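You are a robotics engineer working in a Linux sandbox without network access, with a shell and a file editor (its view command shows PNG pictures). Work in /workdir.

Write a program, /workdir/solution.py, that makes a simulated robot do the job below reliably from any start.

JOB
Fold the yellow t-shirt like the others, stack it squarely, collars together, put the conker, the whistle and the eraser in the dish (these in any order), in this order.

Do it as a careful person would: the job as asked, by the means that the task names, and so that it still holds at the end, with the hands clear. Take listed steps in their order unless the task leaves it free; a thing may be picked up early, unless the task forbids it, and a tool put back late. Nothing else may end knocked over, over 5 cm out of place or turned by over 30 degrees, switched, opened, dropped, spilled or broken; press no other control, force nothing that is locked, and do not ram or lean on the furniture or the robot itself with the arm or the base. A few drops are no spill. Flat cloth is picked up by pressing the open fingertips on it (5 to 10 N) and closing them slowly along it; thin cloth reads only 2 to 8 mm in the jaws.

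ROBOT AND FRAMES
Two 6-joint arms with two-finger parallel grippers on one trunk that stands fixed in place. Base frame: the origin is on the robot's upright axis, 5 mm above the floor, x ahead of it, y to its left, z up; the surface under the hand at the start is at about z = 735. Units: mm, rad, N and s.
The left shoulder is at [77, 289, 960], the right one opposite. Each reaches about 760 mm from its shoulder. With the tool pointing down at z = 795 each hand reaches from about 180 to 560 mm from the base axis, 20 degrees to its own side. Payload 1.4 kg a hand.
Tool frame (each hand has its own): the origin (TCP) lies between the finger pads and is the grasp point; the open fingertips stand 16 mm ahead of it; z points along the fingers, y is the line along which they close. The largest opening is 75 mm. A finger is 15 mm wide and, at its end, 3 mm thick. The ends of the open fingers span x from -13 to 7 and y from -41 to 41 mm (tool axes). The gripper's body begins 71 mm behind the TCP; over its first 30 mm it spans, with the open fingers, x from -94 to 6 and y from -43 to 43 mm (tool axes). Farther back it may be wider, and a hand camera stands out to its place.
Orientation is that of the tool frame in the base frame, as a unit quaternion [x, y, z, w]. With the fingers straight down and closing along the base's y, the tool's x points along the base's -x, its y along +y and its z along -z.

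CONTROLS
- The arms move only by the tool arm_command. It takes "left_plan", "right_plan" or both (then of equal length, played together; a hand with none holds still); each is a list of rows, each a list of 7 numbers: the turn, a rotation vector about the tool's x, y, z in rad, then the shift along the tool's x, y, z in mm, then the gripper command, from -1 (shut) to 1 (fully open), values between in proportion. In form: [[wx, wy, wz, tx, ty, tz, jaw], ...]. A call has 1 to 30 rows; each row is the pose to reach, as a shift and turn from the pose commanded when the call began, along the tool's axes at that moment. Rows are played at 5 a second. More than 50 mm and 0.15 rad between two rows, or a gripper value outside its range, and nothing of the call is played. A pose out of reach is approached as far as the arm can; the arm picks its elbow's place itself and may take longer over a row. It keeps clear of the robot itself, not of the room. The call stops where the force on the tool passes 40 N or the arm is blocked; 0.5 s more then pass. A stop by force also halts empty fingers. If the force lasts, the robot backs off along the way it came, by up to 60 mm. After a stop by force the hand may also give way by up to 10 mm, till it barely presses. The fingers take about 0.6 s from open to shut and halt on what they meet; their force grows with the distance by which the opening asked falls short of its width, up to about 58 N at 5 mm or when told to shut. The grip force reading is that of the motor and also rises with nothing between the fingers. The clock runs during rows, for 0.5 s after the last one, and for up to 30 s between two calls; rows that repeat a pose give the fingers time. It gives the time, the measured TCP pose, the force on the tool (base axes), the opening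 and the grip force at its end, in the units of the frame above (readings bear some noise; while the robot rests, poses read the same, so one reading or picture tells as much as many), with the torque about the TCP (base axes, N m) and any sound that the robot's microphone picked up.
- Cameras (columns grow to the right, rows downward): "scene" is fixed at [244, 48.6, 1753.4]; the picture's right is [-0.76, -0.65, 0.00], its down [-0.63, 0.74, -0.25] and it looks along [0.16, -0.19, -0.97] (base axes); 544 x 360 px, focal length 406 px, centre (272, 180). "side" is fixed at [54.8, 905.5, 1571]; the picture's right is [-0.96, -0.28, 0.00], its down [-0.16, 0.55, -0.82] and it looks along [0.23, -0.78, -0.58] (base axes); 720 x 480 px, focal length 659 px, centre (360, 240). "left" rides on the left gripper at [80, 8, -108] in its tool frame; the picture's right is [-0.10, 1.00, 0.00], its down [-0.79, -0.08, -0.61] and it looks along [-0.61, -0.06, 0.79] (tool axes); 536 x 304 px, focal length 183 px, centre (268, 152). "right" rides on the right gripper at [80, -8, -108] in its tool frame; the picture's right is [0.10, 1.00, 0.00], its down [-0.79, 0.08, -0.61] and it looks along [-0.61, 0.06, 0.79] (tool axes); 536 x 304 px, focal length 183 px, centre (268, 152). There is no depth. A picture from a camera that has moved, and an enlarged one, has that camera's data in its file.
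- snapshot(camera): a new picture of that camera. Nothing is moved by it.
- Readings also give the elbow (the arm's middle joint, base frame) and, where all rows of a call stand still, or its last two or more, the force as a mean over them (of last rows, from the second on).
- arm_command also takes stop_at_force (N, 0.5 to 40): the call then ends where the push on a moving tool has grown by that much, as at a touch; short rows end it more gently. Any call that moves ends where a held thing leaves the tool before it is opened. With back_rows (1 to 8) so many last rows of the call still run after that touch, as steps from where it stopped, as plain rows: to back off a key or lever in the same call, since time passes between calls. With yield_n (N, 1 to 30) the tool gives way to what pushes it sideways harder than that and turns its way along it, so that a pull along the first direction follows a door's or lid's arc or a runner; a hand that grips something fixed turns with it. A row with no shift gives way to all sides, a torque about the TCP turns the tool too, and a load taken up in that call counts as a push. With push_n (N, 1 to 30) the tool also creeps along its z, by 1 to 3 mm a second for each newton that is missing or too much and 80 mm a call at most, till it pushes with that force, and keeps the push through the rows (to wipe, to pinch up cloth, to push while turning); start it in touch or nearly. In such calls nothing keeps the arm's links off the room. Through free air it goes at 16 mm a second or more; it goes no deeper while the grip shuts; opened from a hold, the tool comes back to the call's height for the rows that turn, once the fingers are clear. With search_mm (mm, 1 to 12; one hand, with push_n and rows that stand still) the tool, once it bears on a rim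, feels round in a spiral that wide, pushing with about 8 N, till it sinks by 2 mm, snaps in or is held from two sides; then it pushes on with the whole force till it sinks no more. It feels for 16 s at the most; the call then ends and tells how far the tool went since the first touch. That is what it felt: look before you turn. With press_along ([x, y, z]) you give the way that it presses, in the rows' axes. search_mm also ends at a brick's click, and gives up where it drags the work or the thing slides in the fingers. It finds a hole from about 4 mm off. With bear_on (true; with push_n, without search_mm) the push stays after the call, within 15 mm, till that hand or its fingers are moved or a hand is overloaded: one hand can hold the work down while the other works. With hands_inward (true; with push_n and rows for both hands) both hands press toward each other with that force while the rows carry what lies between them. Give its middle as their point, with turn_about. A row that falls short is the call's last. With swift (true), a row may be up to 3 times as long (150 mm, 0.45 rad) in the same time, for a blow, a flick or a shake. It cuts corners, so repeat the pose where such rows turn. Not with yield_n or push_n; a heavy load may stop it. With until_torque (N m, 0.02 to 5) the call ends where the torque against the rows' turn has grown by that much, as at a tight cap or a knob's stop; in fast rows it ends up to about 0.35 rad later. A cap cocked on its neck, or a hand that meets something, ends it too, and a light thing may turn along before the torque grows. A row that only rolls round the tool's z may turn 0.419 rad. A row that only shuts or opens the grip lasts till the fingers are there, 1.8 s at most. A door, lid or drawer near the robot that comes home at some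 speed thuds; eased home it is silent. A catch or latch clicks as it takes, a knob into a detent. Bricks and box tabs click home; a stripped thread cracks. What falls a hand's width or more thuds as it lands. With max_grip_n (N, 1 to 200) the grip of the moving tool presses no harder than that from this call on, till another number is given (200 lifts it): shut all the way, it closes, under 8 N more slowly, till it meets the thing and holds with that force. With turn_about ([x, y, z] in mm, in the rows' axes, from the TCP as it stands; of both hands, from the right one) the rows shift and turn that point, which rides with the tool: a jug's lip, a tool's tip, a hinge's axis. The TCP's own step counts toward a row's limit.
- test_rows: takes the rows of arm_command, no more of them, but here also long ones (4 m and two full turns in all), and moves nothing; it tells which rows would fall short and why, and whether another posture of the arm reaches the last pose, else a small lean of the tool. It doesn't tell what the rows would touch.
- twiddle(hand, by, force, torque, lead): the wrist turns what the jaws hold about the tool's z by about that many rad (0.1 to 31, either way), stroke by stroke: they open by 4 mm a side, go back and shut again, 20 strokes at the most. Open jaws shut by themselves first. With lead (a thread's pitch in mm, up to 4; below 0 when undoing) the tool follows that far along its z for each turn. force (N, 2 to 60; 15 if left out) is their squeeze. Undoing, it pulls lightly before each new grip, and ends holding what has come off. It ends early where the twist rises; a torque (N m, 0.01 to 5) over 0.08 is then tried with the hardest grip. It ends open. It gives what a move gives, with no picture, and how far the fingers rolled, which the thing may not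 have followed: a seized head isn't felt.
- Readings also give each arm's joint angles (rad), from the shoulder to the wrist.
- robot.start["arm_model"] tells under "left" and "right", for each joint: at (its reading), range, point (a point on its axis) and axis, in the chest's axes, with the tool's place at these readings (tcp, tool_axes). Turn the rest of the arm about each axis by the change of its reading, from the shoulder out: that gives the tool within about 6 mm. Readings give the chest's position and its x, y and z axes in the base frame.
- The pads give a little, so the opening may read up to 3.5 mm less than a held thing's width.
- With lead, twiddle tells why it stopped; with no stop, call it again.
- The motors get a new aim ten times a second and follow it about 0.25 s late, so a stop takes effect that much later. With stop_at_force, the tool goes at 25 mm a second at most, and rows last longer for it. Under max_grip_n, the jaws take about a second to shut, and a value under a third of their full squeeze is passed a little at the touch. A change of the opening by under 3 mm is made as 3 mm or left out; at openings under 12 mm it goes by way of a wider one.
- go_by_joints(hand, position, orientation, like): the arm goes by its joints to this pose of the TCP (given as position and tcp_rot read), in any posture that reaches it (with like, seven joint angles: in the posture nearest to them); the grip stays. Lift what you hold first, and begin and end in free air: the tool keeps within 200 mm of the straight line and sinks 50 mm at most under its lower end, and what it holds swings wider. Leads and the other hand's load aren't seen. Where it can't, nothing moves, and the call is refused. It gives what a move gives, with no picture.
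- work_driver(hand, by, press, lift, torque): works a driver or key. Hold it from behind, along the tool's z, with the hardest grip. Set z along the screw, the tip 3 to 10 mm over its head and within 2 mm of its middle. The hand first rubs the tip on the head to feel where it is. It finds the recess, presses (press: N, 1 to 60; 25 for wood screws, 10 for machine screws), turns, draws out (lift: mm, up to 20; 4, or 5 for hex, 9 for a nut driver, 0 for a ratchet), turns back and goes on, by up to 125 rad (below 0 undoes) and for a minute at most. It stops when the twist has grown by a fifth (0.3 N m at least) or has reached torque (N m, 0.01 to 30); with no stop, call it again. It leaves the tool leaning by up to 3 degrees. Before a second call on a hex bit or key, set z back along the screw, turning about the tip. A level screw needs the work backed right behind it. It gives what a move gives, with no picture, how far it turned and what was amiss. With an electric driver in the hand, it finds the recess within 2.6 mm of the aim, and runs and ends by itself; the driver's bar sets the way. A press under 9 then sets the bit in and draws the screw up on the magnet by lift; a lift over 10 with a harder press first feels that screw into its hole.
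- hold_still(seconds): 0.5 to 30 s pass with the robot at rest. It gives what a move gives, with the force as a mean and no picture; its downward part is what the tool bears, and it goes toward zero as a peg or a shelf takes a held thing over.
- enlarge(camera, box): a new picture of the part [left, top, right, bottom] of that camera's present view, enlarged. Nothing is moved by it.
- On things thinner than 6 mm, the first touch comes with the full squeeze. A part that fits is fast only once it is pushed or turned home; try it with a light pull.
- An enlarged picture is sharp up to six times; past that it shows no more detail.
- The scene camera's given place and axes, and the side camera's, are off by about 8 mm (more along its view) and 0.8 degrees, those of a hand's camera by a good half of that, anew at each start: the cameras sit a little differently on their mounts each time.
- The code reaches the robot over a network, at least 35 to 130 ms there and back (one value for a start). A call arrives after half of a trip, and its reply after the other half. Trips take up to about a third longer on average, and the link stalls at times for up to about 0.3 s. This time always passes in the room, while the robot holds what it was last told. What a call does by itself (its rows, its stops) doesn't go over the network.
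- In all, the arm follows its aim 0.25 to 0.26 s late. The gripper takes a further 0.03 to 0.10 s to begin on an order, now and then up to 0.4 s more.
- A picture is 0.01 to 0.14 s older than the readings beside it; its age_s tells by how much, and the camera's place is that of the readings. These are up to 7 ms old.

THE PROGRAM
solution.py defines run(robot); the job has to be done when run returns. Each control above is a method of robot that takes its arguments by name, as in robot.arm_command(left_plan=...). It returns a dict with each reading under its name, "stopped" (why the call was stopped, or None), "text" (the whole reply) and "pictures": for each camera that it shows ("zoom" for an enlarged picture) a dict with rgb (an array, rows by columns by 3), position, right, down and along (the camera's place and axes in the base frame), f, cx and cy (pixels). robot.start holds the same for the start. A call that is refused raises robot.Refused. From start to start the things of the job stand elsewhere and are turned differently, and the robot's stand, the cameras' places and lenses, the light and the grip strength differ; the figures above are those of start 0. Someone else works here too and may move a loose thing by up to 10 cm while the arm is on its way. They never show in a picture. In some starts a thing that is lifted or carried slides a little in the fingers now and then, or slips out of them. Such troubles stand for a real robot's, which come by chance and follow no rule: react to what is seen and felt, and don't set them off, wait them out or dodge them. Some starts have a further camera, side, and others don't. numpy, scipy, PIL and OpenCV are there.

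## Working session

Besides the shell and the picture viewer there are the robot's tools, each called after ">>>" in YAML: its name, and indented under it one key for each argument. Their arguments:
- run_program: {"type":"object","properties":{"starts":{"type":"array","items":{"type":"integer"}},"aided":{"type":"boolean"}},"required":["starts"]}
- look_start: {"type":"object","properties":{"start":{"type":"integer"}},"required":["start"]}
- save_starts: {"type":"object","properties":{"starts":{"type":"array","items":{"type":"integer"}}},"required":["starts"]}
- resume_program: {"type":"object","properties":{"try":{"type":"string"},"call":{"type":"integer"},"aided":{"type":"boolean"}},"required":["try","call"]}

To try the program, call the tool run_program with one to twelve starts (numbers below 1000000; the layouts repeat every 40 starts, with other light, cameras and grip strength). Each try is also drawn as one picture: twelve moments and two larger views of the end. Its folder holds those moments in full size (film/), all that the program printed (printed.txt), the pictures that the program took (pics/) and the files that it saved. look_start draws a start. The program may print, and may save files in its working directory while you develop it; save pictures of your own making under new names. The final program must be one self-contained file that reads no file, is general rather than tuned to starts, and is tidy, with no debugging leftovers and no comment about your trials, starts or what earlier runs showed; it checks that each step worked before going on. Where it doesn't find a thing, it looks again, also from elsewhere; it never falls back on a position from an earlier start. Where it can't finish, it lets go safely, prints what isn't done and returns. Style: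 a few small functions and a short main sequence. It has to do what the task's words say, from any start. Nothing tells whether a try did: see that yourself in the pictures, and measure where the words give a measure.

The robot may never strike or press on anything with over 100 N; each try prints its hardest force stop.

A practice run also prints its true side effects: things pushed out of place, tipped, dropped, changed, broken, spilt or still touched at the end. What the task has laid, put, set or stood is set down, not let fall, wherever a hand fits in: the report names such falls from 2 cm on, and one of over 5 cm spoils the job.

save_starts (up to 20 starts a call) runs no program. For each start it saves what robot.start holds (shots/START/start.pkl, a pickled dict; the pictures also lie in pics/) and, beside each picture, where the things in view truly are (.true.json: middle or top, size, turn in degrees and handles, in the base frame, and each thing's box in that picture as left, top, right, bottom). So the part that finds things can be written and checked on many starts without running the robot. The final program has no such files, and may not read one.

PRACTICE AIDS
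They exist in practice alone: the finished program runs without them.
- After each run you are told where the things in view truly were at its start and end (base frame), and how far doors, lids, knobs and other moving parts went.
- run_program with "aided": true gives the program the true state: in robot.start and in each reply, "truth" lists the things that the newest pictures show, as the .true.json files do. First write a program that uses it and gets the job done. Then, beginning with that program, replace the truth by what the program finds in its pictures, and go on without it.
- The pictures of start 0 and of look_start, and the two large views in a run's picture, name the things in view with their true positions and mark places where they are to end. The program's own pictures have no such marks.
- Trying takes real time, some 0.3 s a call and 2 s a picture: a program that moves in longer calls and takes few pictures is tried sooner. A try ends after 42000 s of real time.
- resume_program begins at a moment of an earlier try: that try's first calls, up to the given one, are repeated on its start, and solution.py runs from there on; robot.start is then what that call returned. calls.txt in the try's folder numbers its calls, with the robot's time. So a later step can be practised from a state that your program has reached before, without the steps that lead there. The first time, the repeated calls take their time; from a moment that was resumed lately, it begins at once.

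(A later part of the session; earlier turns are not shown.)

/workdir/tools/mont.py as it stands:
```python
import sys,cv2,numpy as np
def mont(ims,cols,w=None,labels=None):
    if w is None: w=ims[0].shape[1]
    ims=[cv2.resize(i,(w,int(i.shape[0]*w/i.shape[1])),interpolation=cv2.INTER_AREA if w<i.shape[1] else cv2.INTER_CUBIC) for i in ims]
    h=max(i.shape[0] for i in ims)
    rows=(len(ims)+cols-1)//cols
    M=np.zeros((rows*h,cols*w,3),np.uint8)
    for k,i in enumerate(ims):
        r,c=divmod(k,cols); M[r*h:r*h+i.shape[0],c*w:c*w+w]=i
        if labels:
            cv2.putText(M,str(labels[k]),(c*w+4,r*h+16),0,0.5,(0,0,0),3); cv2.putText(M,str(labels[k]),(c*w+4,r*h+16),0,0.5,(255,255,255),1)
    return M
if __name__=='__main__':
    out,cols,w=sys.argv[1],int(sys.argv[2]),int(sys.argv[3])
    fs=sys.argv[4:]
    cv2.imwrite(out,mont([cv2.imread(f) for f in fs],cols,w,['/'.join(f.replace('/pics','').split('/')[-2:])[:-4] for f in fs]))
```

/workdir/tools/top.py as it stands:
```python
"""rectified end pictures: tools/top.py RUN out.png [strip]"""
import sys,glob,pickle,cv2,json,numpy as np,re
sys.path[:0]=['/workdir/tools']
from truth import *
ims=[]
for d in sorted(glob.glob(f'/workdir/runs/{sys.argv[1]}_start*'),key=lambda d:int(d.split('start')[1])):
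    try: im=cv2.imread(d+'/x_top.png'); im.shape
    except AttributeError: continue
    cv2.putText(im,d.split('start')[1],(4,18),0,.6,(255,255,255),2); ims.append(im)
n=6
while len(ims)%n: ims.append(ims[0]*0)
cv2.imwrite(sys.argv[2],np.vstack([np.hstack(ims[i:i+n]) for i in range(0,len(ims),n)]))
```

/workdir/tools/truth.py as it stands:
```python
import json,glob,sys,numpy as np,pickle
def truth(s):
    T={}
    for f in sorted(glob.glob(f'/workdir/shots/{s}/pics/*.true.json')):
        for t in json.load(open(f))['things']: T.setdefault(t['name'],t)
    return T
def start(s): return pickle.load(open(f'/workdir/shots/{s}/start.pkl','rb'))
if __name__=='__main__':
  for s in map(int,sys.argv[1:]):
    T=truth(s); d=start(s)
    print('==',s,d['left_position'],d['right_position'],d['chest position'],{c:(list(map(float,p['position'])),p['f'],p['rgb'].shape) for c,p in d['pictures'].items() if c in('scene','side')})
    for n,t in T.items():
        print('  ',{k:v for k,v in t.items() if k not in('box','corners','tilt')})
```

>>> run_program:
  starts: [45,48,51,53,55,56,57,58,59,82,90,92]
  aided: true

```text
start 45: the program ran to its end; ended at 286 s after 151 calls; force stops 0; side effects: none; picture: runs/020_start45/film.png
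truly, at the start (base frame, mm): yellow t-shirt middle [576.0, 228.0, 734.0], its own corners (two of the hem, then the upper outer ends) [[353.0, 407.0, 734.0], [336.0, 74.0, 734.0], [677.0, -30.0, 735.0], [703.0, 474.0, 735.0]], the middle of its top edge [778.0, 218.0, 734.0], 100% lying open; conker middle [433.0, -119.0, 744.0], turned -101.0 degrees; finds dish top [390.0, -280.0, 736.0], turned -103.0 degrees; whistle middle [353.0, -150.0, 741.0], turned 149.0 degrees; eraser middle [390.0, -10.0, 740.0], turned 122.0 degrees; dish middle [390.0, -280.0, 746.0], turned -103.0 degrees; folded green t-shirt middle [604.0, -220.0, 784.0], turned -87.0 degrees; folded white t-shirt middle [611.0, -225.0, 763.0], turned -86.0 degrees; folded blue t-shirt middle [614.0, -220.0, 742.0], turned -89.0 degrees
truly, at the end (base frame, mm): yellow t-shirt middle [601.0, -225.0, 806.0], its own corners (two of the hem, then the upper outer ends) [[705.0, -152.0, 796.0], [716.0, -242.0, 795.0], [624.0, -164.0, 795.0], [620.0, -267.0, 804.0]], the middle of its top edge [704.0, -226.0, 809.0], 26% lying open; conker middle [397.0, -245.0, 748.0], turned 61.0 degrees; finds dish top [391.0, -279.0, 736.0], turned -103.0 degrees; whistle middle [403.0, -306.0, 745.0], turned 114.0 degrees; eraser middle [363.0, -300.0, 744.0], turned 77.0 degrees

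start 48: the program ran to its end; ended at 275 s after 152 calls; force stops 0; side effects: none; picture: runs/020_start48/film.png
truly, at the start (base frame, mm): yellow t-shirt middle [506.0, 297.0, 748.0], its own corners (two of the hem, then the upper outer ends) [[271.0, 458.0, 747.0], [278.0, 126.0, 748.0], [626.0, 47.0, 749.0], [616.0, 551.0, 749.0]], the middle of its top edge [709.0, 301.0, 747.0], 100% lying open; conker middle [394.0, -104.0, 758.0], turned -7.0 degrees; finds dish top [362.0, -211.0, 750.0], turned -80.0 degrees; whistle middle [317.0, 35.0, 755.0], turned 61.0 degrees; eraser middle [389.0, 41.0, 754.0], turned 10.0 degrees; dish middle [362.0, -211.0, 760.0], turned -80.0 degrees
truly, at the end (base frame, mm): yellow t-shirt middle [567.0, -100.0, 821.0], its own corners (two of the hem, then the upper outer ends) [[658.0, -49.0, 809.0], [677.0, -88.0, 810.0], [580.0, -37.0, 809.0], [598.0, -134.0, 818.0]], the middle of its top edge [665.0, -90.0, 831.0], 25% lying open; conker middle [354.0, -180.0, 762.0], turned 154.0 degrees; finds dish top [360.0, -214.0, 750.0], turned -81.0 degrees; whistle middle [337.0, -238.0, 759.0], turned -50.0 degrees; eraser middle [379.0, -231.0, 758.0], turned 114.0 degrees

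start 51: the program ran to its end; ended at 296 s after 165 calls; force stops 0; side effects: none; picture: runs/020_start51/film.png
truly, at the start (base frame, mm): yellow t-shirt middle [494.0, 306.0, 745.0], its own corners (two of the hem, then the upper outer ends) [[255.0, 461.0, 745.0], [271.0, 128.0, 745.0], [621.0, 59.0, 746.0], [597.0, 564.0, 746.0]], the middle of its top edge [697.0, 316.0, 745.0], 100% lying open; conker middle [271.0, -15.0, 755.0], turned 19.0 degrees; finds dish top [335.0, -154.0, 747.0], turned -178.0 degrees; whistle middle [467.0, 4.0, 752.0], turned -75.0 degrees; eraser middle [339.0, 48.0, 751.0], turned -11.0 degrees; dish middle [335.0, -154.0, 757.0], turned -178.0 degrees; folded green t-shirt middle [557.0, -155.0, 795.0], turned -82.0 degrees; folded white t-shirt middle [564.0, -159.0, 774.0], turned -81.0 degrees; folded blue t-shirt middle [567.0, -154.0, 753.0], turned -83.0 degrees
truly, at the end (base frame, mm): yellow t-shirt middle [549.0, -161.0, 818.0], its own corners (two of the hem, then the upper outer ends) [[638.0, -126.0, 807.0], [647.0, -145.0, 807.0], [579.0, -91.0, 806.0], [572.0, -210.0, 815.0]], the middle of its top edge [654.0, -143.0, 814.0], 25% lying open; conker middle [374.0, -156.0, 759.0], turned -57.0 degrees; finds dish top [335.0, -154.0, 747.0], turned -178.0 degrees; whistle middle [310.0, -142.0, 756.0], turned 50.0 degrees; eraser middle [315.0, -175.0, 755.0], turned -27.0 degrees

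start 53: the program ran to its end; ended at 278 s after 152 calls; force stops 0; side effects: none; picture: runs/020_start53/film.png
truly, at the start (base frame, mm): yellow t-shirt middle [549.0, 273.0, 739.0], its own corners (two of the hem, then the upper outer ends) [[334.0, 461.0, 739.0], [303.0, 130.0, 739.0], [639.0, 11.0, 740.0], [687.0, 513.0, 740.0]], the middle of its top edge [751.0, 254.0, 739.0], 100% lying open; conker middle [364.0, -81.0, 749.0], turned -176.0 degrees; finds dish top [359.0, -269.0, 741.0], turned -95.0 degrees; whistle middle [432.0, -43.0, 746.0], turned 1.0 degrees; eraser middle [344.0, -14.0, 745.0], turned -15.0 degrees; dish middle [359.0, -269.0, 751.0], turned -95.0 degrees; folded green t-shirt middle [567.0, -204.0, 789.0], turned -92.0 degrees; folded white t-shirt middle [573.0, -211.0, 768.0], turned -91.0 degrees; folded blue t-shirt middle [576.0, -207.0, 747.0], turned -94.0 degrees
truly, at the end (base frame, mm): yellow t-shirt middle [563.0, -206.0, 812.0], its own corners (two of the hem, then the upper outer ends) [[667.0, -163.0, 801.0], [659.0, -220.0, 801.0], [608.0, -155.0, 800.0], [582.0, -250.0, 808.0]], the middle of its top edge [669.0, -211.0, 803.0], 26% lying open; conker middle [356.0, -238.0, 753.0], turned 171.0 degrees; finds dish top [357.0, -269.0, 741.0], turned -96.0 degrees; whistle middle [370.0, -290.0, 750.0], turned 107.0 degrees; eraser middle [327.0, -290.0, 749.0], turned 70.0 degrees

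start 55: the program ran to its end; ended at 348 s after 180 calls; force stops 0; side effects: none; picture: runs/020_start55/film.png
truly, at the start (base frame, mm): yellow t-shirt middle [551.0, 352.0, 734.0], its own corners (two of the hem, then the upper outer ends) [[341.0, 545.0, 733.0], [301.0, 215.0, 734.0], [634.0, 88.0, 734.0], [695.0, 589.0, 735.0]], the middle of its top edge [752.0, 328.0, 733.0], 100% lying open; conker middle [408.0, 101.0, 744.0], turned -139.0 degrees; finds dish top [352.0, -157.0, 736.0], turned -74.0 degrees; whistle middle [413.0, 29.0, 741.0], turned 35.0 degrees; eraser middle [336.0, 129.0, 740.0], turned 33.0 degrees; dish middle [352.0, -157.0, 746.0], turned -74.0 degrees; folded green t-shirt middle [580.0, -106.0, 784.0], turned -94.0 degrees; folded white t-shirt middle [586.0, -111.0, 762.0], turned -93.0 degrees; folded blue t-shirt middle [590.0, -107.0, 742.0], turned -96.0 degrees
truly, at the end (base frame, mm): yellow t-shirt middle [584.0, -105.0, 806.0], its own corners (two of the hem, then the upper outer ends) [[694.0, -64.0, 796.0], [693.0, -134.0, 794.0], [600.0, -50.0, 795.0], [600.0, -146.0, 803.0]], the middle of its top edge [687.0, -121.0, 803.0], 26% lying open; conker middle [339.0, -128.0, 748.0], turned -104.0 degrees; finds dish top [351.0, -157.0, 736.0], turned -74.0 degrees; whistle middle [334.0, -187.0, 745.0], turned -67.0 degrees; eraser middle [368.0, -176.0, 744.0], turned -58.0 degrees

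start 56: the program ran to its end; ended at 261 s after 146 calls; force stops 0; side effects: none; picture: runs/020_start56/film.png
truly, at the start (base frame, mm): yellow t-shirt middle [536.0, 227.0, 750.0], its own corners (two of the hem, then the upper outer ends) [[341.0, 435.0, 749.0], [276.0, 108.0, 749.0], [599.0, -43.0, 750.0], [697.0, 452.0, 750.0]], the middle of its top edge [735.0, 187.0, 749.0], 100% lying open; conker middle [316.0, -184.0, 759.0], turned 138.0 degrees; finds dish top [324.0, -292.0, 751.0], turned -96.0 degrees; whistle middle [429.0, 4.0, 756.0], turned 15.0 degrees; eraser middle [329.0, -12.0, 755.0], turned -58.0 degrees; dish middle [324.0, -292.0, 761.0], turned -96.0 degrees; folded green t-shirt middle [557.0, -189.0, 799.0], turned -105.0 degrees; folded white t-shirt middle [558.0, -202.0, 778.0], turned -104.0 degrees; folded blue t-shirt middle [565.0, -199.0, 757.0], turned -106.0 degrees
truly, at the end (base frame, mm): yellow t-shirt middle [551.0, -192.0, 822.0], its own corners (two of the hem, then the upper outer ends) [[650.0, -187.0, 811.0], [642.0, -222.0, 811.0], [600.0, -146.0, 811.0], [559.0, -241.0, 819.0]], the middle of its top edge [660.0, -218.0, 815.0], 26% lying open; conker middle [327.0, -260.0, 763.0], turned 126.0 degrees; finds dish top [323.0, -290.0, 751.0], turned -96.0 degrees; whistle middle [338.0, -311.0, 760.0], turned -86.0 degrees; eraser middle [303.0, -321.0, 759.0], turned -95.0 degrees

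start 57: the program ran to its end; ended at 275 s after 146 calls; force stops 0; side effects: none; picture: runs/020_start57/film.png
truly, at the start (base frame, mm): yellow t-shirt middle [576.0, 220.0, 742.0], its own corners (two of the hem, then the upper outer ends) [[371.0, 419.0, 742.0], [322.0, 89.0, 742.0], [652.0, -46.0, 743.0], [726.0, 453.0, 743.0]], the middle of its top edge [776.0, 190.0, 742.0], 100% lying open; conker middle [322.0, -169.0, 752.0], turned 15.0 degrees; finds dish top [341.0, -282.0, 744.0], turned -97.0 degrees; whistle middle [320.0, 13.0, 749.0], turned -132.0 degrees; eraser middle [469.0, 20.0, 748.0], turned -77.0 degrees; dish middle [341.0, -282.0, 754.0], turned -97.0 degrees; folded green t-shirt middle [560.0, -211.0, 792.0], turned -89.0 degrees; folded white t-shirt middle [567.0, -214.0, 771.0], turned -88.0 degrees; folded blue t-shirt middle [572.0, -210.0, 750.0], turned -91.0 degrees
truly, at the end (base frame, mm): yellow t-shirt middle [559.0, -213.0, 814.0], its own corners (two of the hem, then the upper outer ends) [[660.0, -184.0, 804.0], [663.0, -243.0, 804.0], [600.0, -164.0, 803.0], [578.0, -259.0, 812.0]], the middle of its top edge [659.0, -208.0, 809.0], 26% lying open; conker middle [345.0, -254.0, 756.0], turned 27.0 degrees; finds dish top [343.0, -284.0, 744.0], turned -95.0 degrees; whistle middle [325.0, -310.0, 753.0], turned 117.0 degrees; eraser middle [357.0, -309.0, 752.0], turned -111.0 degrees

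start 58: the program ran to its end; ended at 426 s after 249 calls; force stops 0; side effects: none; picture: runs/020_start58/film.png
truly, at the start (base frame, mm): yellow t-shirt middle [419.0, 311.0, 752.0], its own corners (two of the hem, then the upper outer ends) [[181.0, 467.0, 751.0], [195.0, 135.0, 752.0], [545.0, 64.0, 753.0], [523.0, 568.0, 753.0]], the middle of its top edge [622.0, 320.0, 751.0], 100% lying open; conker middle [285.0, -82.0, 762.0], turned 136.0 degrees; finds dish top [278.0, -229.0, 754.0], turned -84.0 degrees; whistle middle [286.0, -4.0, 759.0], turned -149.0 degrees; eraser middle [205.0, -26.0, 758.0], turned -75.0 degrees; dish middle [278.0, -229.0, 764.0], turned -84.0 degrees; folded green t-shirt middle [473.0, -147.0, 802.0], turned -83.0 degrees; folded white t-shirt middle [480.0, -152.0, 780.0], turned -82.0 degrees; folded blue t-shirt middle [483.0, -148.0, 760.0], turned -85.0 degrees
truly, at the end (base frame, mm): yellow t-shirt middle [466.0, -145.0, 825.0], its own corners (two of the hem, then the upper outer ends) [[558.0, -94.0, 814.0], [548.0, -126.0, 813.0], [491.0, -76.0, 813.0], [506.0, -169.0, 821.0]], the middle of its top edge [574.0, -131.0, 814.0], 27% lying open; conker middle [272.0, -197.0, 766.0], turned -50.0 degrees; finds dish top [278.0, -229.0, 754.0], turned -84.0 degrees; whistle middle [292.0, -247.0, 763.0], turned -50.0 degrees; eraser middle [205.0, -26.0, 758.0], turned -75.0 degrees

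start 59: the program ran to its end; ended at 431 s after 236 calls; force stops 0; side effects: none; picture: runs/020_start59/film.png
truly, at the start (base frame, mm): yellow t-shirt middle [485.0, 421.0, 747.0], its own corners (two of the hem, then the upper outer ends) [[239.0, 567.0, 747.0], [269.0, 235.0, 747.0], [621.0, 180.0, 748.0], [577.0, 683.0, 748.0]], the middle of its top edge [687.0, 439.0, 746.0], 100% lying open; conker middle [344.0, -21.0, 757.0], turned -56.0 degrees; finds dish top [390.0, -130.0, 749.0], turned -81.0 degrees; whistle middle [446.0, 136.0, 754.0], turned -85.0 degrees; eraser middle [344.0, 141.0, 753.0], turned 152.0 degrees; dish middle [390.0, -130.0, 759.0], turned -81.0 degrees; folded green t-shirt middle [595.0, -10.0, 797.0], turned -79.0 degrees; folded white t-shirt middle [602.0, -12.0, 776.0], turned -78.0 degrees; folded blue t-shirt middle [607.0, -7.0, 755.0], turned -81.0 degrees
truly, at the end (base frame, mm): yellow t-shirt middle [595.0, -14.0, 819.0], its own corners (two of the hem, then the upper outer ends) [[694.0, 36.0, 809.0], [713.0, -17.0, 808.0], [611.0, 44.0, 808.0], [613.0, -61.0, 816.0]], the middle of its top edge [695.0, 15.0, 817.0], 27% lying open; conker middle [386.0, -97.0, 761.0], turned -154.0 degrees; finds dish top [389.0, -130.0, 749.0], turned -81.0 degrees; whistle middle [367.0, -160.0, 758.0], turned -53.0 degrees; eraser middle [402.0, -149.0, 757.0], turned 113.0 degrees

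start 82: the program ran to its end; ended at 275 s after 151 calls; force stops 0; side effects: none; picture: runs/020_start82/film.png
truly, at the start (base frame, mm): yellow t-shirt middle [587.0, 276.0, 748.0], its own corners (two of the hem, then the upper outer ends) [[360.0, 449.0, 747.0], [350.0, 116.0, 748.0], [693.0, 21.0, 748.0], [709.0, 524.0, 748.0]], the middle of its top edge [790.0, 270.0, 747.0], 100% lying open; conker middle [434.0, -116.0, 757.0], turned -83.0 degrees; finds dish top [423.0, -271.0, 749.0], turned -88.0 degrees; whistle middle [368.0, -9.0, 754.0], turned -33.0 degrees; eraser middle [437.0, -16.0, 753.0], turned 12.0 degrees; dish middle [423.0, -271.0, 759.0], turned -88.0 degrees
truly, at the end (base frame, mm): yellow t-shirt middle [645.0, -206.0, 819.0], its own corners (two of the hem, then the upper outer ends) [[757.0, -144.0, 808.0], [761.0, -240.0, 806.0], [672.0, -149.0, 809.0], [658.0, -248.0, 817.0]], the middle of its top edge [742.0, -217.0, 822.0], 26% lying open; conker middle [422.0, -239.0, 761.0], turned 106.0 degrees; finds dish top [423.0, -271.0, 749.0], turned -88.0 degrees; whistle middle [402.0, -297.0, 758.0], turned -91.0 degrees; eraser middle [437.0, -294.0, 757.0], turned 107.0 degrees

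start 90: the program ran to its end; ended at 295 s after 156 calls; force stops 0; side effects: none; picture: runs/020_start90/film.png
truly, at the start (base frame, mm): yellow t-shirt middle [576.0, 249.0, 751.0], its own corners (two of the hem, then the upper outer ends) [[356.0, 430.0, 751.0], [334.0, 98.0, 751.0], [674.0, -10.0, 752.0], [707.0, 493.0, 752.0]], the middle of its top edge [778.0, 236.0, 751.0], 100% lying open; conker middle [404.0, -177.0, 761.0], turned -95.0 degrees; finds dish top [411.0, -279.0, 753.0], turned -85.0 degrees; whistle middle [463.0, -173.0, 758.0], turned -173.0 degrees; eraser middle [400.0, -95.0, 757.0], turned -64.0 degrees; dish middle [411.0, -279.0, 763.0], turned -85.0 degrees; folded green t-shirt middle [632.0, -210.0, 801.0], turned -83.0 degrees; folded white t-shirt middle [639.0, -211.0, 780.0], turned -82.0 degrees; folded blue t-shirt middle [644.0, -206.0, 759.0], turned -85.0 degrees
truly, at the end (base frame, mm): yellow t-shirt middle [633.0, -209.0, 824.0], its own corners (two of the hem, then the upper outer ends) [[729.0, -178.0, 813.0], [739.0, -193.0, 813.0], [642.0, -133.0, 812.0], [659.0, -247.0, 821.0]], the middle of its top edge [742.0, -208.0, 821.0], 25% lying open; conker middle [403.0, -243.0, 765.0], turned 41.0 degrees; finds dish top [411.0, -279.0, 753.0], turned -85.0 degrees; whistle middle [422.0, -303.0, 762.0], turned -60.0 degrees; eraser middle [388.0, -301.0, 761.0], turned -100.0 degrees

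start 92: the program ran to its end; ended at 262 s after 144 calls; force stops 0; side effects: none; picture: runs/020_start92/film.png
truly, at the start (base frame, mm): yellow t-shirt middle [483.0, 201.0, 745.0], its own corners (two of the hem, then the upper outer ends) [[271.0, 393.0, 744.0], [234.0, 62.0, 745.0], [569.0, -62.0, 745.0], [625.0, 439.0, 745.0]], the middle of its top edge [684.0, 179.0, 744.0], 100% lying open; conker middle [401.0, -21.0, 754.0], turned 74.0 degrees; finds dish top [280.0, -260.0, 746.0], turned -102.0 degrees; whistle middle [245.0, -112.0, 751.0], turned -158.0 degrees; eraser middle [286.0, -17.0, 750.0], turned 10.0 degrees; folded green t-shirt middle [493.0, -196.0, 794.0], turned -83.0 degrees; folded white t-shirt middle [500.0, -197.0, 773.0], turned -82.0 degrees; dish middle [280.0, -260.0, 756.0], turned -102.0 degrees; folded blue t-shirt middle [505.0, -190.0, 752.0], turned -85.0 degrees; folding card middle [769.0, -175.0, 875.0], turned -90.0 degrees
truly, at the end (base frame, mm): yellow t-shirt middle [487.0, -200.0, 818.0], its own corners (two of the hem, then the upper outer ends) [[590.0, -163.0, 806.0], [601.0, -202.0, 806.0], [506.0, -131.0, 806.0], [508.0, -238.0, 814.0]], the middle of its top edge [583.0, -198.0, 819.0], 25% lying open; conker middle [288.0, -230.0, 758.0], turned -23.0 degrees; finds dish top [283.0, -260.0, 746.0], turned -101.0 degrees; whistle middle [290.0, -280.0, 755.0], turned -65.0 degrees; eraser middle [260.0, -278.0, 754.0], turned -85.0 degrees
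```

```bash
cd /workdir && grep -v -E "^SHIRT|^PINCH" runs/020_start58/out.txt | cut -c1-160; echo; grep -v -E "^SHIRT|^PINCH" runs/020_start59/out.txt | cut -c1-160; grep -E "Trying|Not done" runs/020*/out.txt | cut -c1-150 | uniq -c; python3 tools/corn.py 020 | cut -c1-200; python3 tools/top.py 020 view/a.png
```

```text
CAL [-4.4  2.7 -0.3] -0.8 [ 0.7 -1.3  1.8 -1.3  1.1 -2.1] [-1.1  2.  -1.5  4.1  0.2 -3.3]
PLAN [500.  89.] -90 rS 587 block 0 places 47
SEEN shirt l 3.9 [236.   1.] 1
HOLD 3.6 3.0
SEEN half s 2.3 [332.  82.] 1
SEEN half l 2.3 [336.  82.] 0
HOLD 3.0 3.6
FINAL [-110.  -85.] [115. 101.] [225. 186.]
THING r [277. -81.] 29 28 [-4. -0.] h 104 -20
GOT 31.0 [1. 2. 2.]
SEEN dish r 2.4 [10.  0.] 0
Trying again, as the right hand fell short of its goal
THING r [273. -10.] 53 23 [-5.  1.] h 45 0
GOT 19.5 [ 1. -1.  1.]
SEEN dish r 2.1 [ 8. -1.] 0
Trying again, as the right hand fell short of its goal
Trying again, as the right hand fell short of its goal
Trying again, as the right hand fell short of its goal
Trying again, as the right hand fell short of its goal
Trying again, as the right hand fell short of its goal
Trying again, as the right hand fell short of its goal
Trying again, as the right hand fell short of its goal
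Trying again, as the right hand fell short of its goal
Trying again, as the right hand fell short of its goal
Not done: putting the conker, the whistle and the eraser in the dish; not all of them are seen to lie in it.

CAL [-3.   5.5  1.3] 0.7 [-0.7 -0.  -0.2  0.4 -0.3 -4.9] [ 1.4 -1.6  3.1 -4.5  0.6  2.7]
PLAN [490. 129.] -90 rS 607 block 2 places 24
THING l [346. 148.] 46 24 [-6. -2.] h -28 0
GOT 19.1 [ 3. -0.  2.]
THING l [450. 135.] 49 23 [-3. -4.] h 86 0
GOT 19.6 [-1.  1.  2.]
SEEN shirt s 2.8 [216. -22.] 0
SEEN shirt l 2.9 [230.   2.] 0
HOLD 3.8 3.4
SEEN half s 2.4 [329.  77.] -4
SEEN half l 2.2 [339.  81.] 2
HOLD 4.6 6.5
FINAL [-100.  -94.] [121.  90.] [221. 184.]
THING r [415.  -6.] 49 23 [ -8. -15.] h 87 20
GOT 6.5 [1. 2. 2.]
Trying again, as the fingers missed a small thing
Trying again, as a small thing is no longer where it was
THING r [394.  44.] 46 24 [ 1. -6.] h 114 0
GOT 18.9 [-0.  2.  2.]
SEEN dish r 2.8 [10. -7.] 1
THING r [346. -15.] 28 27 [-2. -5.] h 46 0
GOT 31.3 [4. 1. 3.]
SEEN dish r 3.1 [-0. -4.] 1
THING r [414.  -2.] 51 23 [-11. -13.] h 64 20
GOT 6.5 [0. 0. 1.]
Trying again, as the fingers missed a small thing
THING r [419.   1.] 51 23 [-11. -11.] h 34 20
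GOT 6.5 [3. 1. 1.]
Trying again, as the fingers missed a small thing
THING r [426.   0.] 52 23 [-9. -7.] h 19 20
GOT 17.8 [3. 0. 1.]
SEEN dish r 2.5 [  3. -10.] 3
     10 runs/020_start58/out.txt:Trying again, as the right hand fell short of its goal
      1 runs/020_start58/out.txt:Not done: putting the conker, the whistle and the eraser in the dish; not all of them are seen to lie in it.
      1 runs/020_start59/out.txt:Trying again, as the fingers missed a small thing
      1 runs/020_start59/out.txt:Trying again, as a small thing is no longer where it was
      2 runs/020_start59/out.txt:Trying again, as the fingers missed a small thing
45 ?
48 ?
51 [[-108,79,32],[-92,-77,18],[100,-93,22],[85,78,28]] neck [98, -2] mid [-9, -5] top 44 0.25 FINAL [-112 -94] [112 88] [224 182]
53 [[-93,87,26],[-100,-77,24],[97,-100,14],[90,89,4]] neck [102, -3] mid [-4, -2] top 42 0.26 FINAL [-105 -96] [116 94] [221 189]
55 [[-83,95,8],[-94,-88,8],[119,-87,-2],[101,93,-20]] neck [108, -7] mid [4, 1] top 24 0.26 FINAL [-95 -93] [121 95] [215 188]
56 [[-99,-80,24],[107,-91,16],[86,87,14],[-99,83,20]] neck [107, -1] mid [-5, -4] top 36 0.26 FINAL [-105 -95] [121 89] [226 184]
57 [[-102,86,12],[-98,-76,8],[106,-95,4],[92,83,-8]] neck [99, 1] mid [-1, -2] top 24 0.26 FINAL [-105 -98] [119 94] [224 192]
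58 [[-204,128,38],[-208,-29,36],[9,-31,28],[-24,147,30]] neck [3, 54] mid [-106, 53] top 50 0.27 FINAL [-110 -85] [115 101] [225 186]
59 [[-97,86,24],[-97,-85,26],[116,-90,12],[99,86,4]] neck [103, 5] mid [-1, -4] top 36 0.27 FINAL [-100 -94] [121 90] [221 184]
82 ?
90 [[-87,82,40],[-79,-74,34],[108,-89,28],[89,92,30]] neck [109, -11] mid [1, 1] top 56 0.25 FINAL [-102 -89] [125 92] [227 181]
92 [[-98,86,18],[-99,-79,24],[105,-88,10],[101,77,6]] neck [89, -13] mid [-6, -3] top 40 0.25 FINAL [-106 -91] [111 92] [217 182]
{'name': 'folded green t-shirt', 'centre': [493.0, -196.0, 792.0], 'size': [189.0, 229.0, 21.0], 'yaw': -83.0, 'tilt': 0, 'foot_top_z': [781.0, 802.0], 'box': [0, 128, 145, 218]}
```

View /workdir/view/a.png

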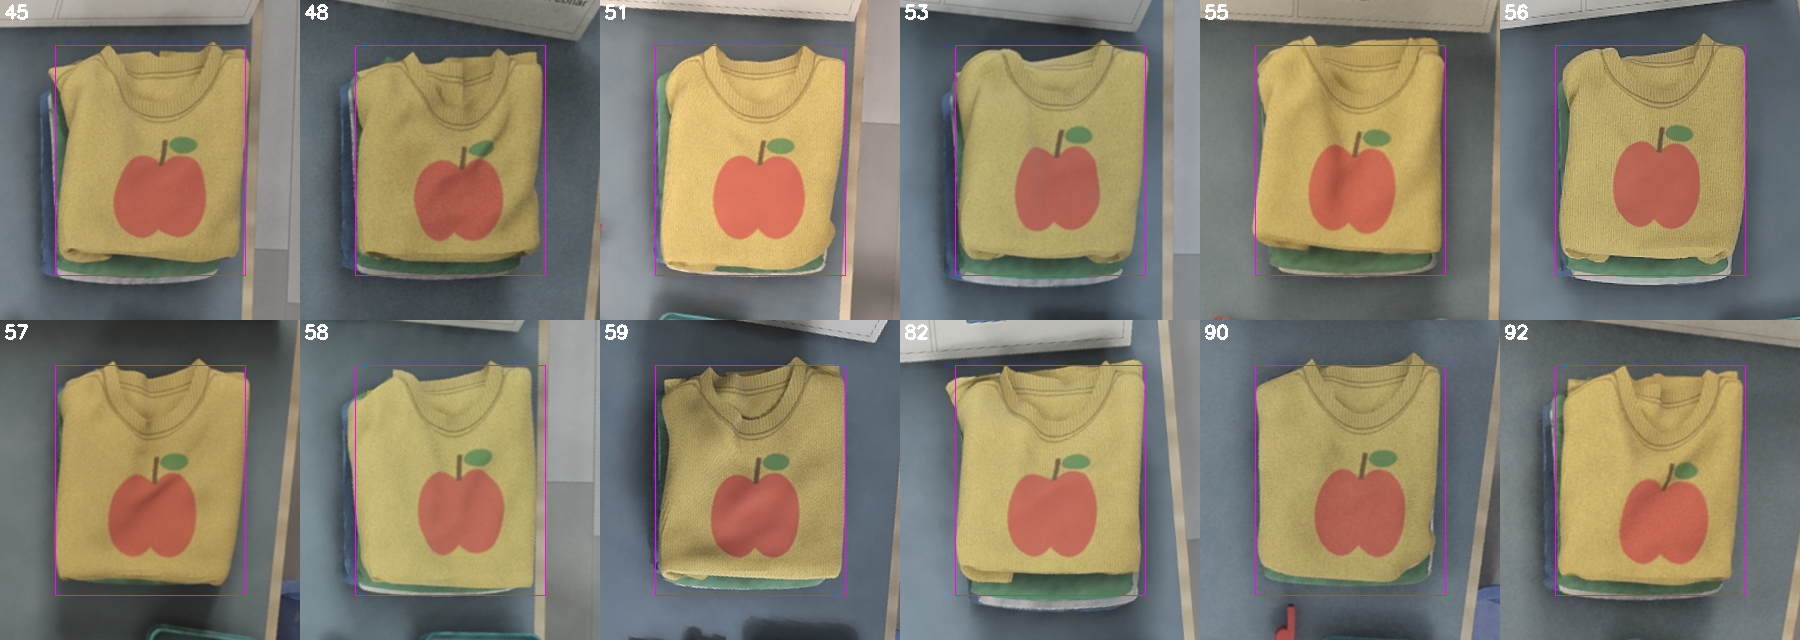

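View /workdir/runs/020_start58/film.png

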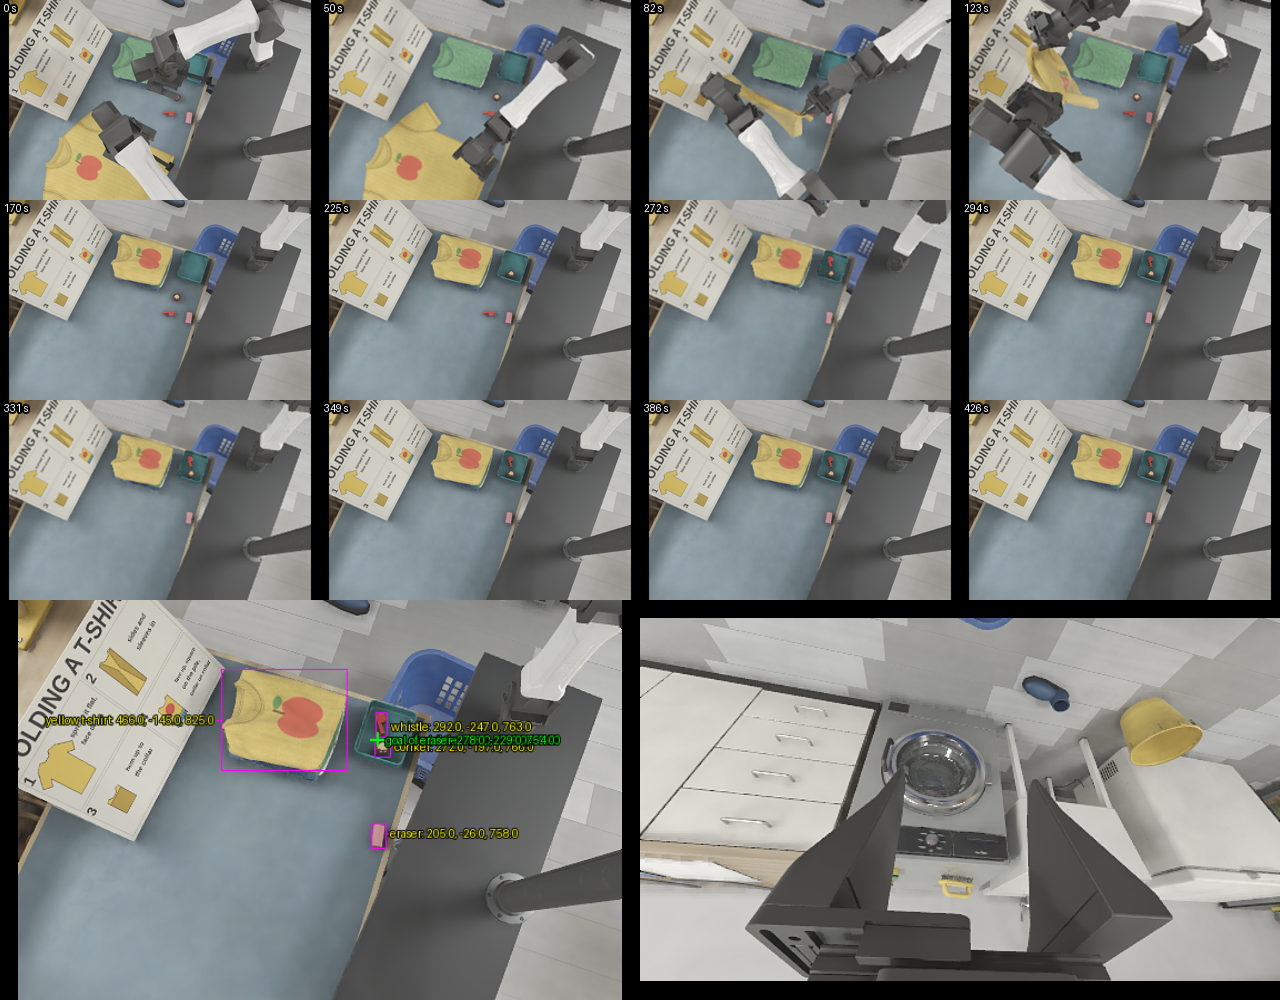

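```bash
cd /workdir && sed -n 118,165p runs/020_start58/calls.txt | cut -c1-330; ls runs/020_start59 runs/020_start59/pics | head -150 | tr '\n' ' '; python3 tools/mont.py view/b.png 4 536 $(ls runs/020_start59/x_g*.png | sort -V)
```

```text
118 214.4 s go_by_joints
119 215.7 s arm_command
120 216.7 s arm_command
121 218.2 s arm_command
122 221.2 s arm_command
123 224.5 s arm_command
124 224.6 s snapshot
125 224.7 s snapshot
126 224.8 s enlarge
127 228.2 s arm_command
128 231.6 s arm_command
129 233.0 s arm_command
130 233.1 s snapshot
131 235.8 s arm_command
132 236.0 s snapshot
133 241.9 s arm_command
134 242.0 s snapshot
135 246.5 s arm_command
136 247.9 s arm_command
137 252.4 s arm_command
138 255.6 s arm_command
139 255.8 s snapshot
140 255.9 s snapshot
141 256.0 s enlarge
142 259.4 s arm_command
143 262.5 s arm_command
144 263.5 s arm_command
145 264.3 s go_by_joints
146 266.0 s arm_command
147 267.0 s arm_command
148 268.7 s arm_command
149 271.7 s arm_command
150 274.9 s arm_command
151 275.1 s snapshot
152 275.2 s snapshot
153 275.4 s enlarge
154 278.7 s arm_command
155 281.7 s arm_command
156 282.8 s arm_command
157 283.7 s go_by_joints
158 284.9 s arm_command
159 285.9 s arm_command
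160 287.4 s arm_command
161 290.4 s arm_command
162 293.6 s arm_command
163 293.7 s snapshot
164 293.9 s snapshot
165 294.0 s enlarge
runs/020_start59: calls.txt end.pkl film film.png first.pkl half.pkl out.txt pics printed.txt solution.py x_2hang_side.png x_3half_scene.png x_6b_side.png x_6hang_side.png x_7over_side.png x_9end_scene.png x_9end_side.png x_dish_scene.png x_g10_right.png x_g11_right.png x_g12_right.png x_g1_left.png x_g2_left.png x_g7_right.png x_g8_right.png x_g9_right.png x_p3_left.png x_p4_right.png x_p5_left.png x_p6_right.png x_top.png  runs/020_start59/pics: 000_left.json 000_left.png 000_right.json 000_right.png 000_scene.json 000_scene.png 000_side.json 000_side.png 004_scene.json 004_scene.png 007_left.json 007_left.png 010_left.json 010_left.png 012_left.json 012_left.png 014_left.json 014_left.png 017_left.json 017_left.png 019_left.json 019_left.png 026_right.json 026_right.png 028_right.json 028_right.png 031_right.json 031_right.png 034_right.json 034_right.png 036_right.json 036_right.png 038_right.json 038_right.png 042_scene.json 042_scene.png 043_side.json 043_side.png 044_scene.json 044_scene.png 045_scene.json 045_scene.png 046_zoom.json 046_zoom.png 047_scene.json 047_scene.png 052_left.json 052_left.png 054_left.json 054_left.png 062_scene.json 062_scene.png 063_scene.json 063_scene.png 064_zoom.json 064_zoom.png 069_left.json 069_left.png 071_left.json 071_left.png 081_scene.json 081_scene.png 082_scene.json 082_scene.png 083_zoom.json 083_zoom.png 090_scene.json 090_scene.png 094_left.json 094_left.png 095_right.json 095_right.png 099_left.json 099_left.png 100_right.json 100_right.png 103_zoom.json 103_zoom.png 111_scene.json 111_scene.png 112_zoom.json 112_zoom.png 113_zoom.json 113_zoom.png 114_scene.json 114_scene.png 115_scene.json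 115_scene.png 116_zoom.json 116_zoom.png 119_left.json 119_left.png 120_right.json 120_right.png 125_left.json 125_left.png 126_right.json 126_right.png 130_zoom.json 130_zoom.png 132_zoom.json 132_zoom.png 134_zoom.json 134_zoom.png 150_zoom.json 150_zoom.png 151_zoom.json 151_zoom.png 152_scene.json 152_scene.png 153_zoom.json 153_zoom.png 154_scene.json 154_scene.png 155_zoom.json 155_zoom.png 
```

View /workdir/view/b.png

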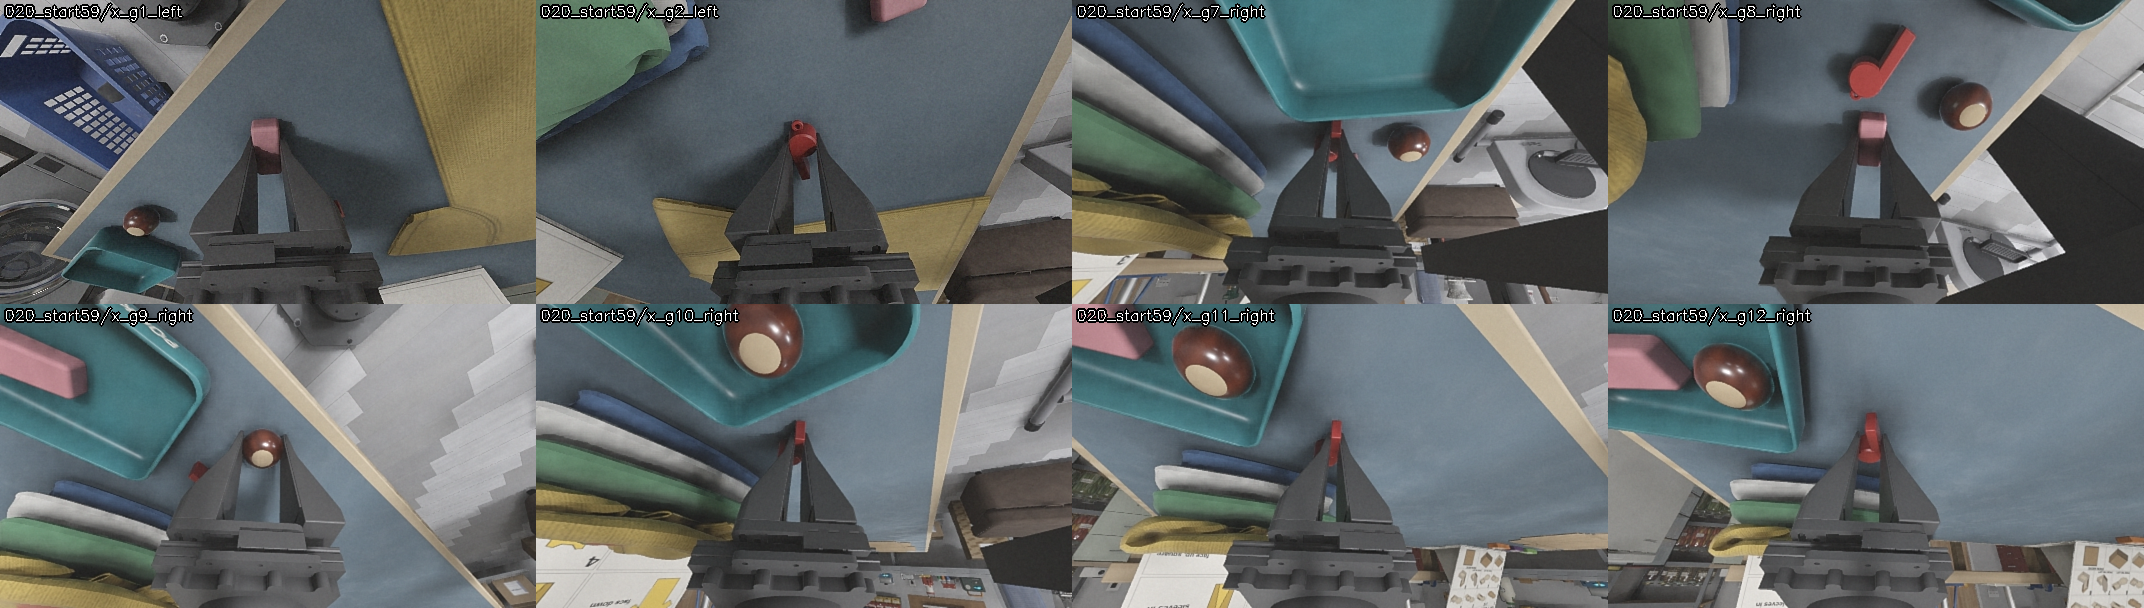

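```bash
cd /workdir && cat tools/fake.py | cut -c1-260; cat tools/dishview.py | head -20 | cut -c1-240; ls runs/020_start59/pics/*right.png | tail -14 | tr '\n' ' '
```

```text
"""dry run: kinematic stand-in for the robot, to catch slips in the code and poses out of reach"""
import sys,os,traceback,importlib.util; sys.path[:0]=['/workdir/tools','/workdir/dev']
from truth import *
import lib0,caps
from lib0 import Rot,rv,ik,okpose
def say(*a): print(*a,file=sys.__stdout__)
class Fake:
    fake=True
    class Refused(Exception): pass
    def __init__(s,n):
        s.start=start(n); T=truth(n); T.setdefault('folded green t-shirt',dict(name='folded green t-shirt',**{2:dict(centre=[645,-207,0],yaw=-92),5:dict(centre=[615,-200,0],yaw=-90),8:dict(centre=[570,-100,0],yaw=-80)}.get(n,{}))); s.strip=None; s.shift=np.zer
        s.p={h:(np.array(s.r[h+'_position']),Rot.from_quat(s.r[h+'_tcp_rot']).as_matrix()) for h in lib0.HANDS}
    def arm_command(s,left_plan=None,right_plan=None,**kw):
        s.r=r=dict(s.r); n=len(left_plan or right_plan); Q={h:[np.array(r[h+'_joint angles'])]*n for h in lib0.HANDS}; s.n=' '.join(f.name for f in traceback.extract_stack()[-7:-3] if f.name not in('run','experiment','<module>','glide'))
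        for h,pl in(('left',left_plan),('right',right_plan)):
            if not pl: continue
            assert len(pl)<=30 and len(pl)==n
            p0,R0=s.p[h]; prev=np.zeros(7); bad=None
            for k,row in enumerate(map(np.array,pl)):
                if not kw.get('swift'): assert np.linalg.norm((row-prev)[3:6])<=50 and (Rot.from_rotvec(row[:3])*Rot.from_rotvec(prev[:3]).inv()).magnitude()<=0.15,(row,prev)
                prev=row; p,R=p0+R0@row[3:6],R0@rv(row[:3]); Q[h][k]=ik(h,p,R)[0]
                if not okpose(h,p,R,515): bad=(p,*ik(h,p,R))
            if bad: say('!!REACH',s.n,h,*bad)
            s.p[h]=(p,R); r[h+'_position']=list(p); r[h+'_tcp_rot']=list(Rot.from_matrix(R).as_quat()); r[h+'_finger_gap']=max(4,(row[6]+1)*37.5); r[h+'_joint angles']=list(ik(h,p,R)[0])
            tip=p+R@[4,0,16]
            if h in s.held:
                s.held[h]['centre']=[*tip[:2],s.z+10]
                if row[6]>-.99: del s.held[h]
            elif row[6]<-.99:
                for t in s.T:
                    if t['name'] in('conker','whistle','eraser') and np.linalg.norm(tip-t['centre'])<25: s.held[h]=t
            r[h+'_finger_gap']=max(21 if h in s.held else 5,(row[6]+1)*37.5)
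            g=min(caps.beam(h,q) for q in Q[h])
            if g[0]<0: say('!!BEAM',s.n,h,round(g[0]),g[1],p)
            g=min(caps.table(h,q,s.z) for q in Q[h])
            if g[0]<-15: say('!!TABLE',s.n,h,round(g[0]),g[1],p)
        g=min((*caps.gap(a,b),k) for k,(a,b) in enumerate(zip(Q['left'],Q['right'])))
        if g[0]<15: say('!!ARMS',s.n,round(g[0]),*g[1:],'of',n,s.p['left'][0],s.p['right'][0])
        s.t+=n*.2+.6; r['clock']=s.t; r['stopped']=None
        r.pop('arm_model',None)
        return r
    def cam(s,camera):
        if camera not in s.start['pictures']: raise s.Refused('no camera')
        c=dict(s.start['pictures'][camera])
        if camera in s.p:
            p0,R0=np.array(s.start[camera+'_position']),Rot.from_quat(s.start[camera+'_tcp_rot']).as_matrix(); p,R=s.p[camera]; Q=R@R0.T
            c['position']=p+Q@(c['position']-p0)
            for k in('right','down','along'): c[k]=Q@c[k]
        return c
    def render(s,c,H,W):
        m=s.m; T={t['name']:t for t in s.T}; u,v=np.meshgrid(np.arange(W)+.5,np.arange(H)+.5)
        rays=((u-c['cx'])/c['f'])[...,None]*c['right']+((v-c['cy'])/c['f'])[...,None]*c['down']+c['along']; im=np.full((H,W,3),150,np.uint8)
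        def draw(F,poly,h,col):
            P=c['position']+rays*((s.z+h-c['position'][2])/np.minimum(rays[...,2:],-1e-4)); L=F.local(P)[...,:2]; o=poly.min(0)-2
            ras=m.cv2.fillPoly(np.zeros(tuple((np.ptp(poly,axis=0)+5).astype(int)[::-1]),np.uint8),[np.int32(np.round(poly-o))],1)
            im[m.cv2.remap(ras,np.float32(np.clip(L-o,-9,9999)),None,m.cv2.INTER_NEAREST)>0]=col
        fr=lambda n,d=0:m.Frame(np.array([*T[n]['centre'][:2],s.z]),T[n]['yaw']+d); sh=m.true_shirt(T); pile=fr('folded green t-shirt',90)
        draw(m.Frame(sh.origin,sh.heading/2),m.mirrored([(-40,900),(700,900)]),0,(115,128,135))
        draw(m.Frame(pile.origin,sh.heading/2),np.array([(170,-150),(170,290),(400,290),(400,-150)]),0,(200,200,198))
        if s.strip: draw(s.strip,m.mirrored([(0,92),(450,92)]),8,(182,165,105))
        else: draw(sh._replace(origin=sh.origin+s.shift),m.SHIRT,2.5,(182,165,105))
        draw(fr('dish'),m.rectangle(125,105),24,(75,122,124))
        for n,l,w in(('conker',30,30),('whistle',45,20),('eraser',45,22)): draw(fr(n),m.rectangle(l,w),11,(200,140,143))
        draw(pile,m.rectangle(222,180),53,(110,141,115))
        return dict(c,rgb=im)
    def snapshot(s,camera): c=s.cam(camera); return {'truth':s.T,'pictures':{camera:s.render(c,*c['rgb'].shape[:2])}}
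    def enlarge(s,camera,box):
        c=s.cam(camera); k=1.5; c.update(f=c['f']*k,cx=(c['cx']-box[0])*k,cy=(c['cy']-box[1])*k)
        return {'truth':s.T,'pictures':{'zoom':s.render(c,int((box[3]-box[1])*k),int((box[2]-box[0])*k))}}
    def go_by_joints(s,**k): say('!!REGAIN'); return s.r
    def test_rows(s,**k): return {}
    def hold_still(s,seconds): return s.r
if __name__=='__main__':
    sp=importlib.util.spec_from_file_location('sol','/workdir/solution.py'); m=importlib.util.module_from_spec(sp); sp.loader.exec_module(m)
    os.chdir('/tmp')
    for n in sys.argv[1:]:
        f=Fake(int(n)); f.m=m; say('START',n); m.run(f); sys.stdout=sys.__stdout__; say('  time %.0f'%f.t)
import sys,json,glob,re
sys.path[:0]=['/workdir/tools']
src=''.join(open(f'/workdir/dev/p{k}.py').read() for k in range(1,7)); exec(src)
def load(path):
    d=json.load(open(path[:-4]+'.json')); rgb=cv2.imread(path)[...,::-1].copy(); cam=re.findall(r'_([a-z]+)\.png',path)[0]
    first=sorted(glob.glob(path.rsplit('/',1)[0]+f'/*_{cam if cam!="zoom" else "scene"}.png'))[1]
    t=table_colour(cv2.imread(first)[...,::-1])
    return Picture(cam,None,rgb,log_colour(rgb)-t,np.array(d['position'],float),Rotation.from_matrix(np.transpose([d['right'],d['down'],d['along']])).as_matrix(),d['f'],np.array([d['cx'],d['cy']]))
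if __name__=='__main__':
    ims=[]
    for p in sys.argv[1:]:
        P=load(p); im=P.rgb[...,::-1].copy()
        for u,v in P.border('dish','table'): im[int(v),int(u)]=(0,0,255)
        ims.append(im)
    while len(ims)%3: ims.append(ims[0]*0)
    cv2.imwrite('/workdir/view/a.png',np.vstack([np.hstack(ims[k:k+3]) for k in range(0,len(ims),3)]))
runs/020_start59/pics/178_right.png runs/020_start59/pics/191_right.png runs/020_start59/pics/193_right.png runs/020_start59/pics/196_right.png runs/020_start59/pics/207_right.png runs/020_start59/pics/209_right.png runs/020_start59/pics/212_right.png runs/020_start59/pics/223_right.png runs/020_start59/pics/225_right.png runs/020_start59/pics/239_right.png runs/020_start59/pics/241_right.png runs/020_start59/pics/255_right.png runs/020_start59/pics/257_right.png runs/020_start59/pics/259_right.png 
```

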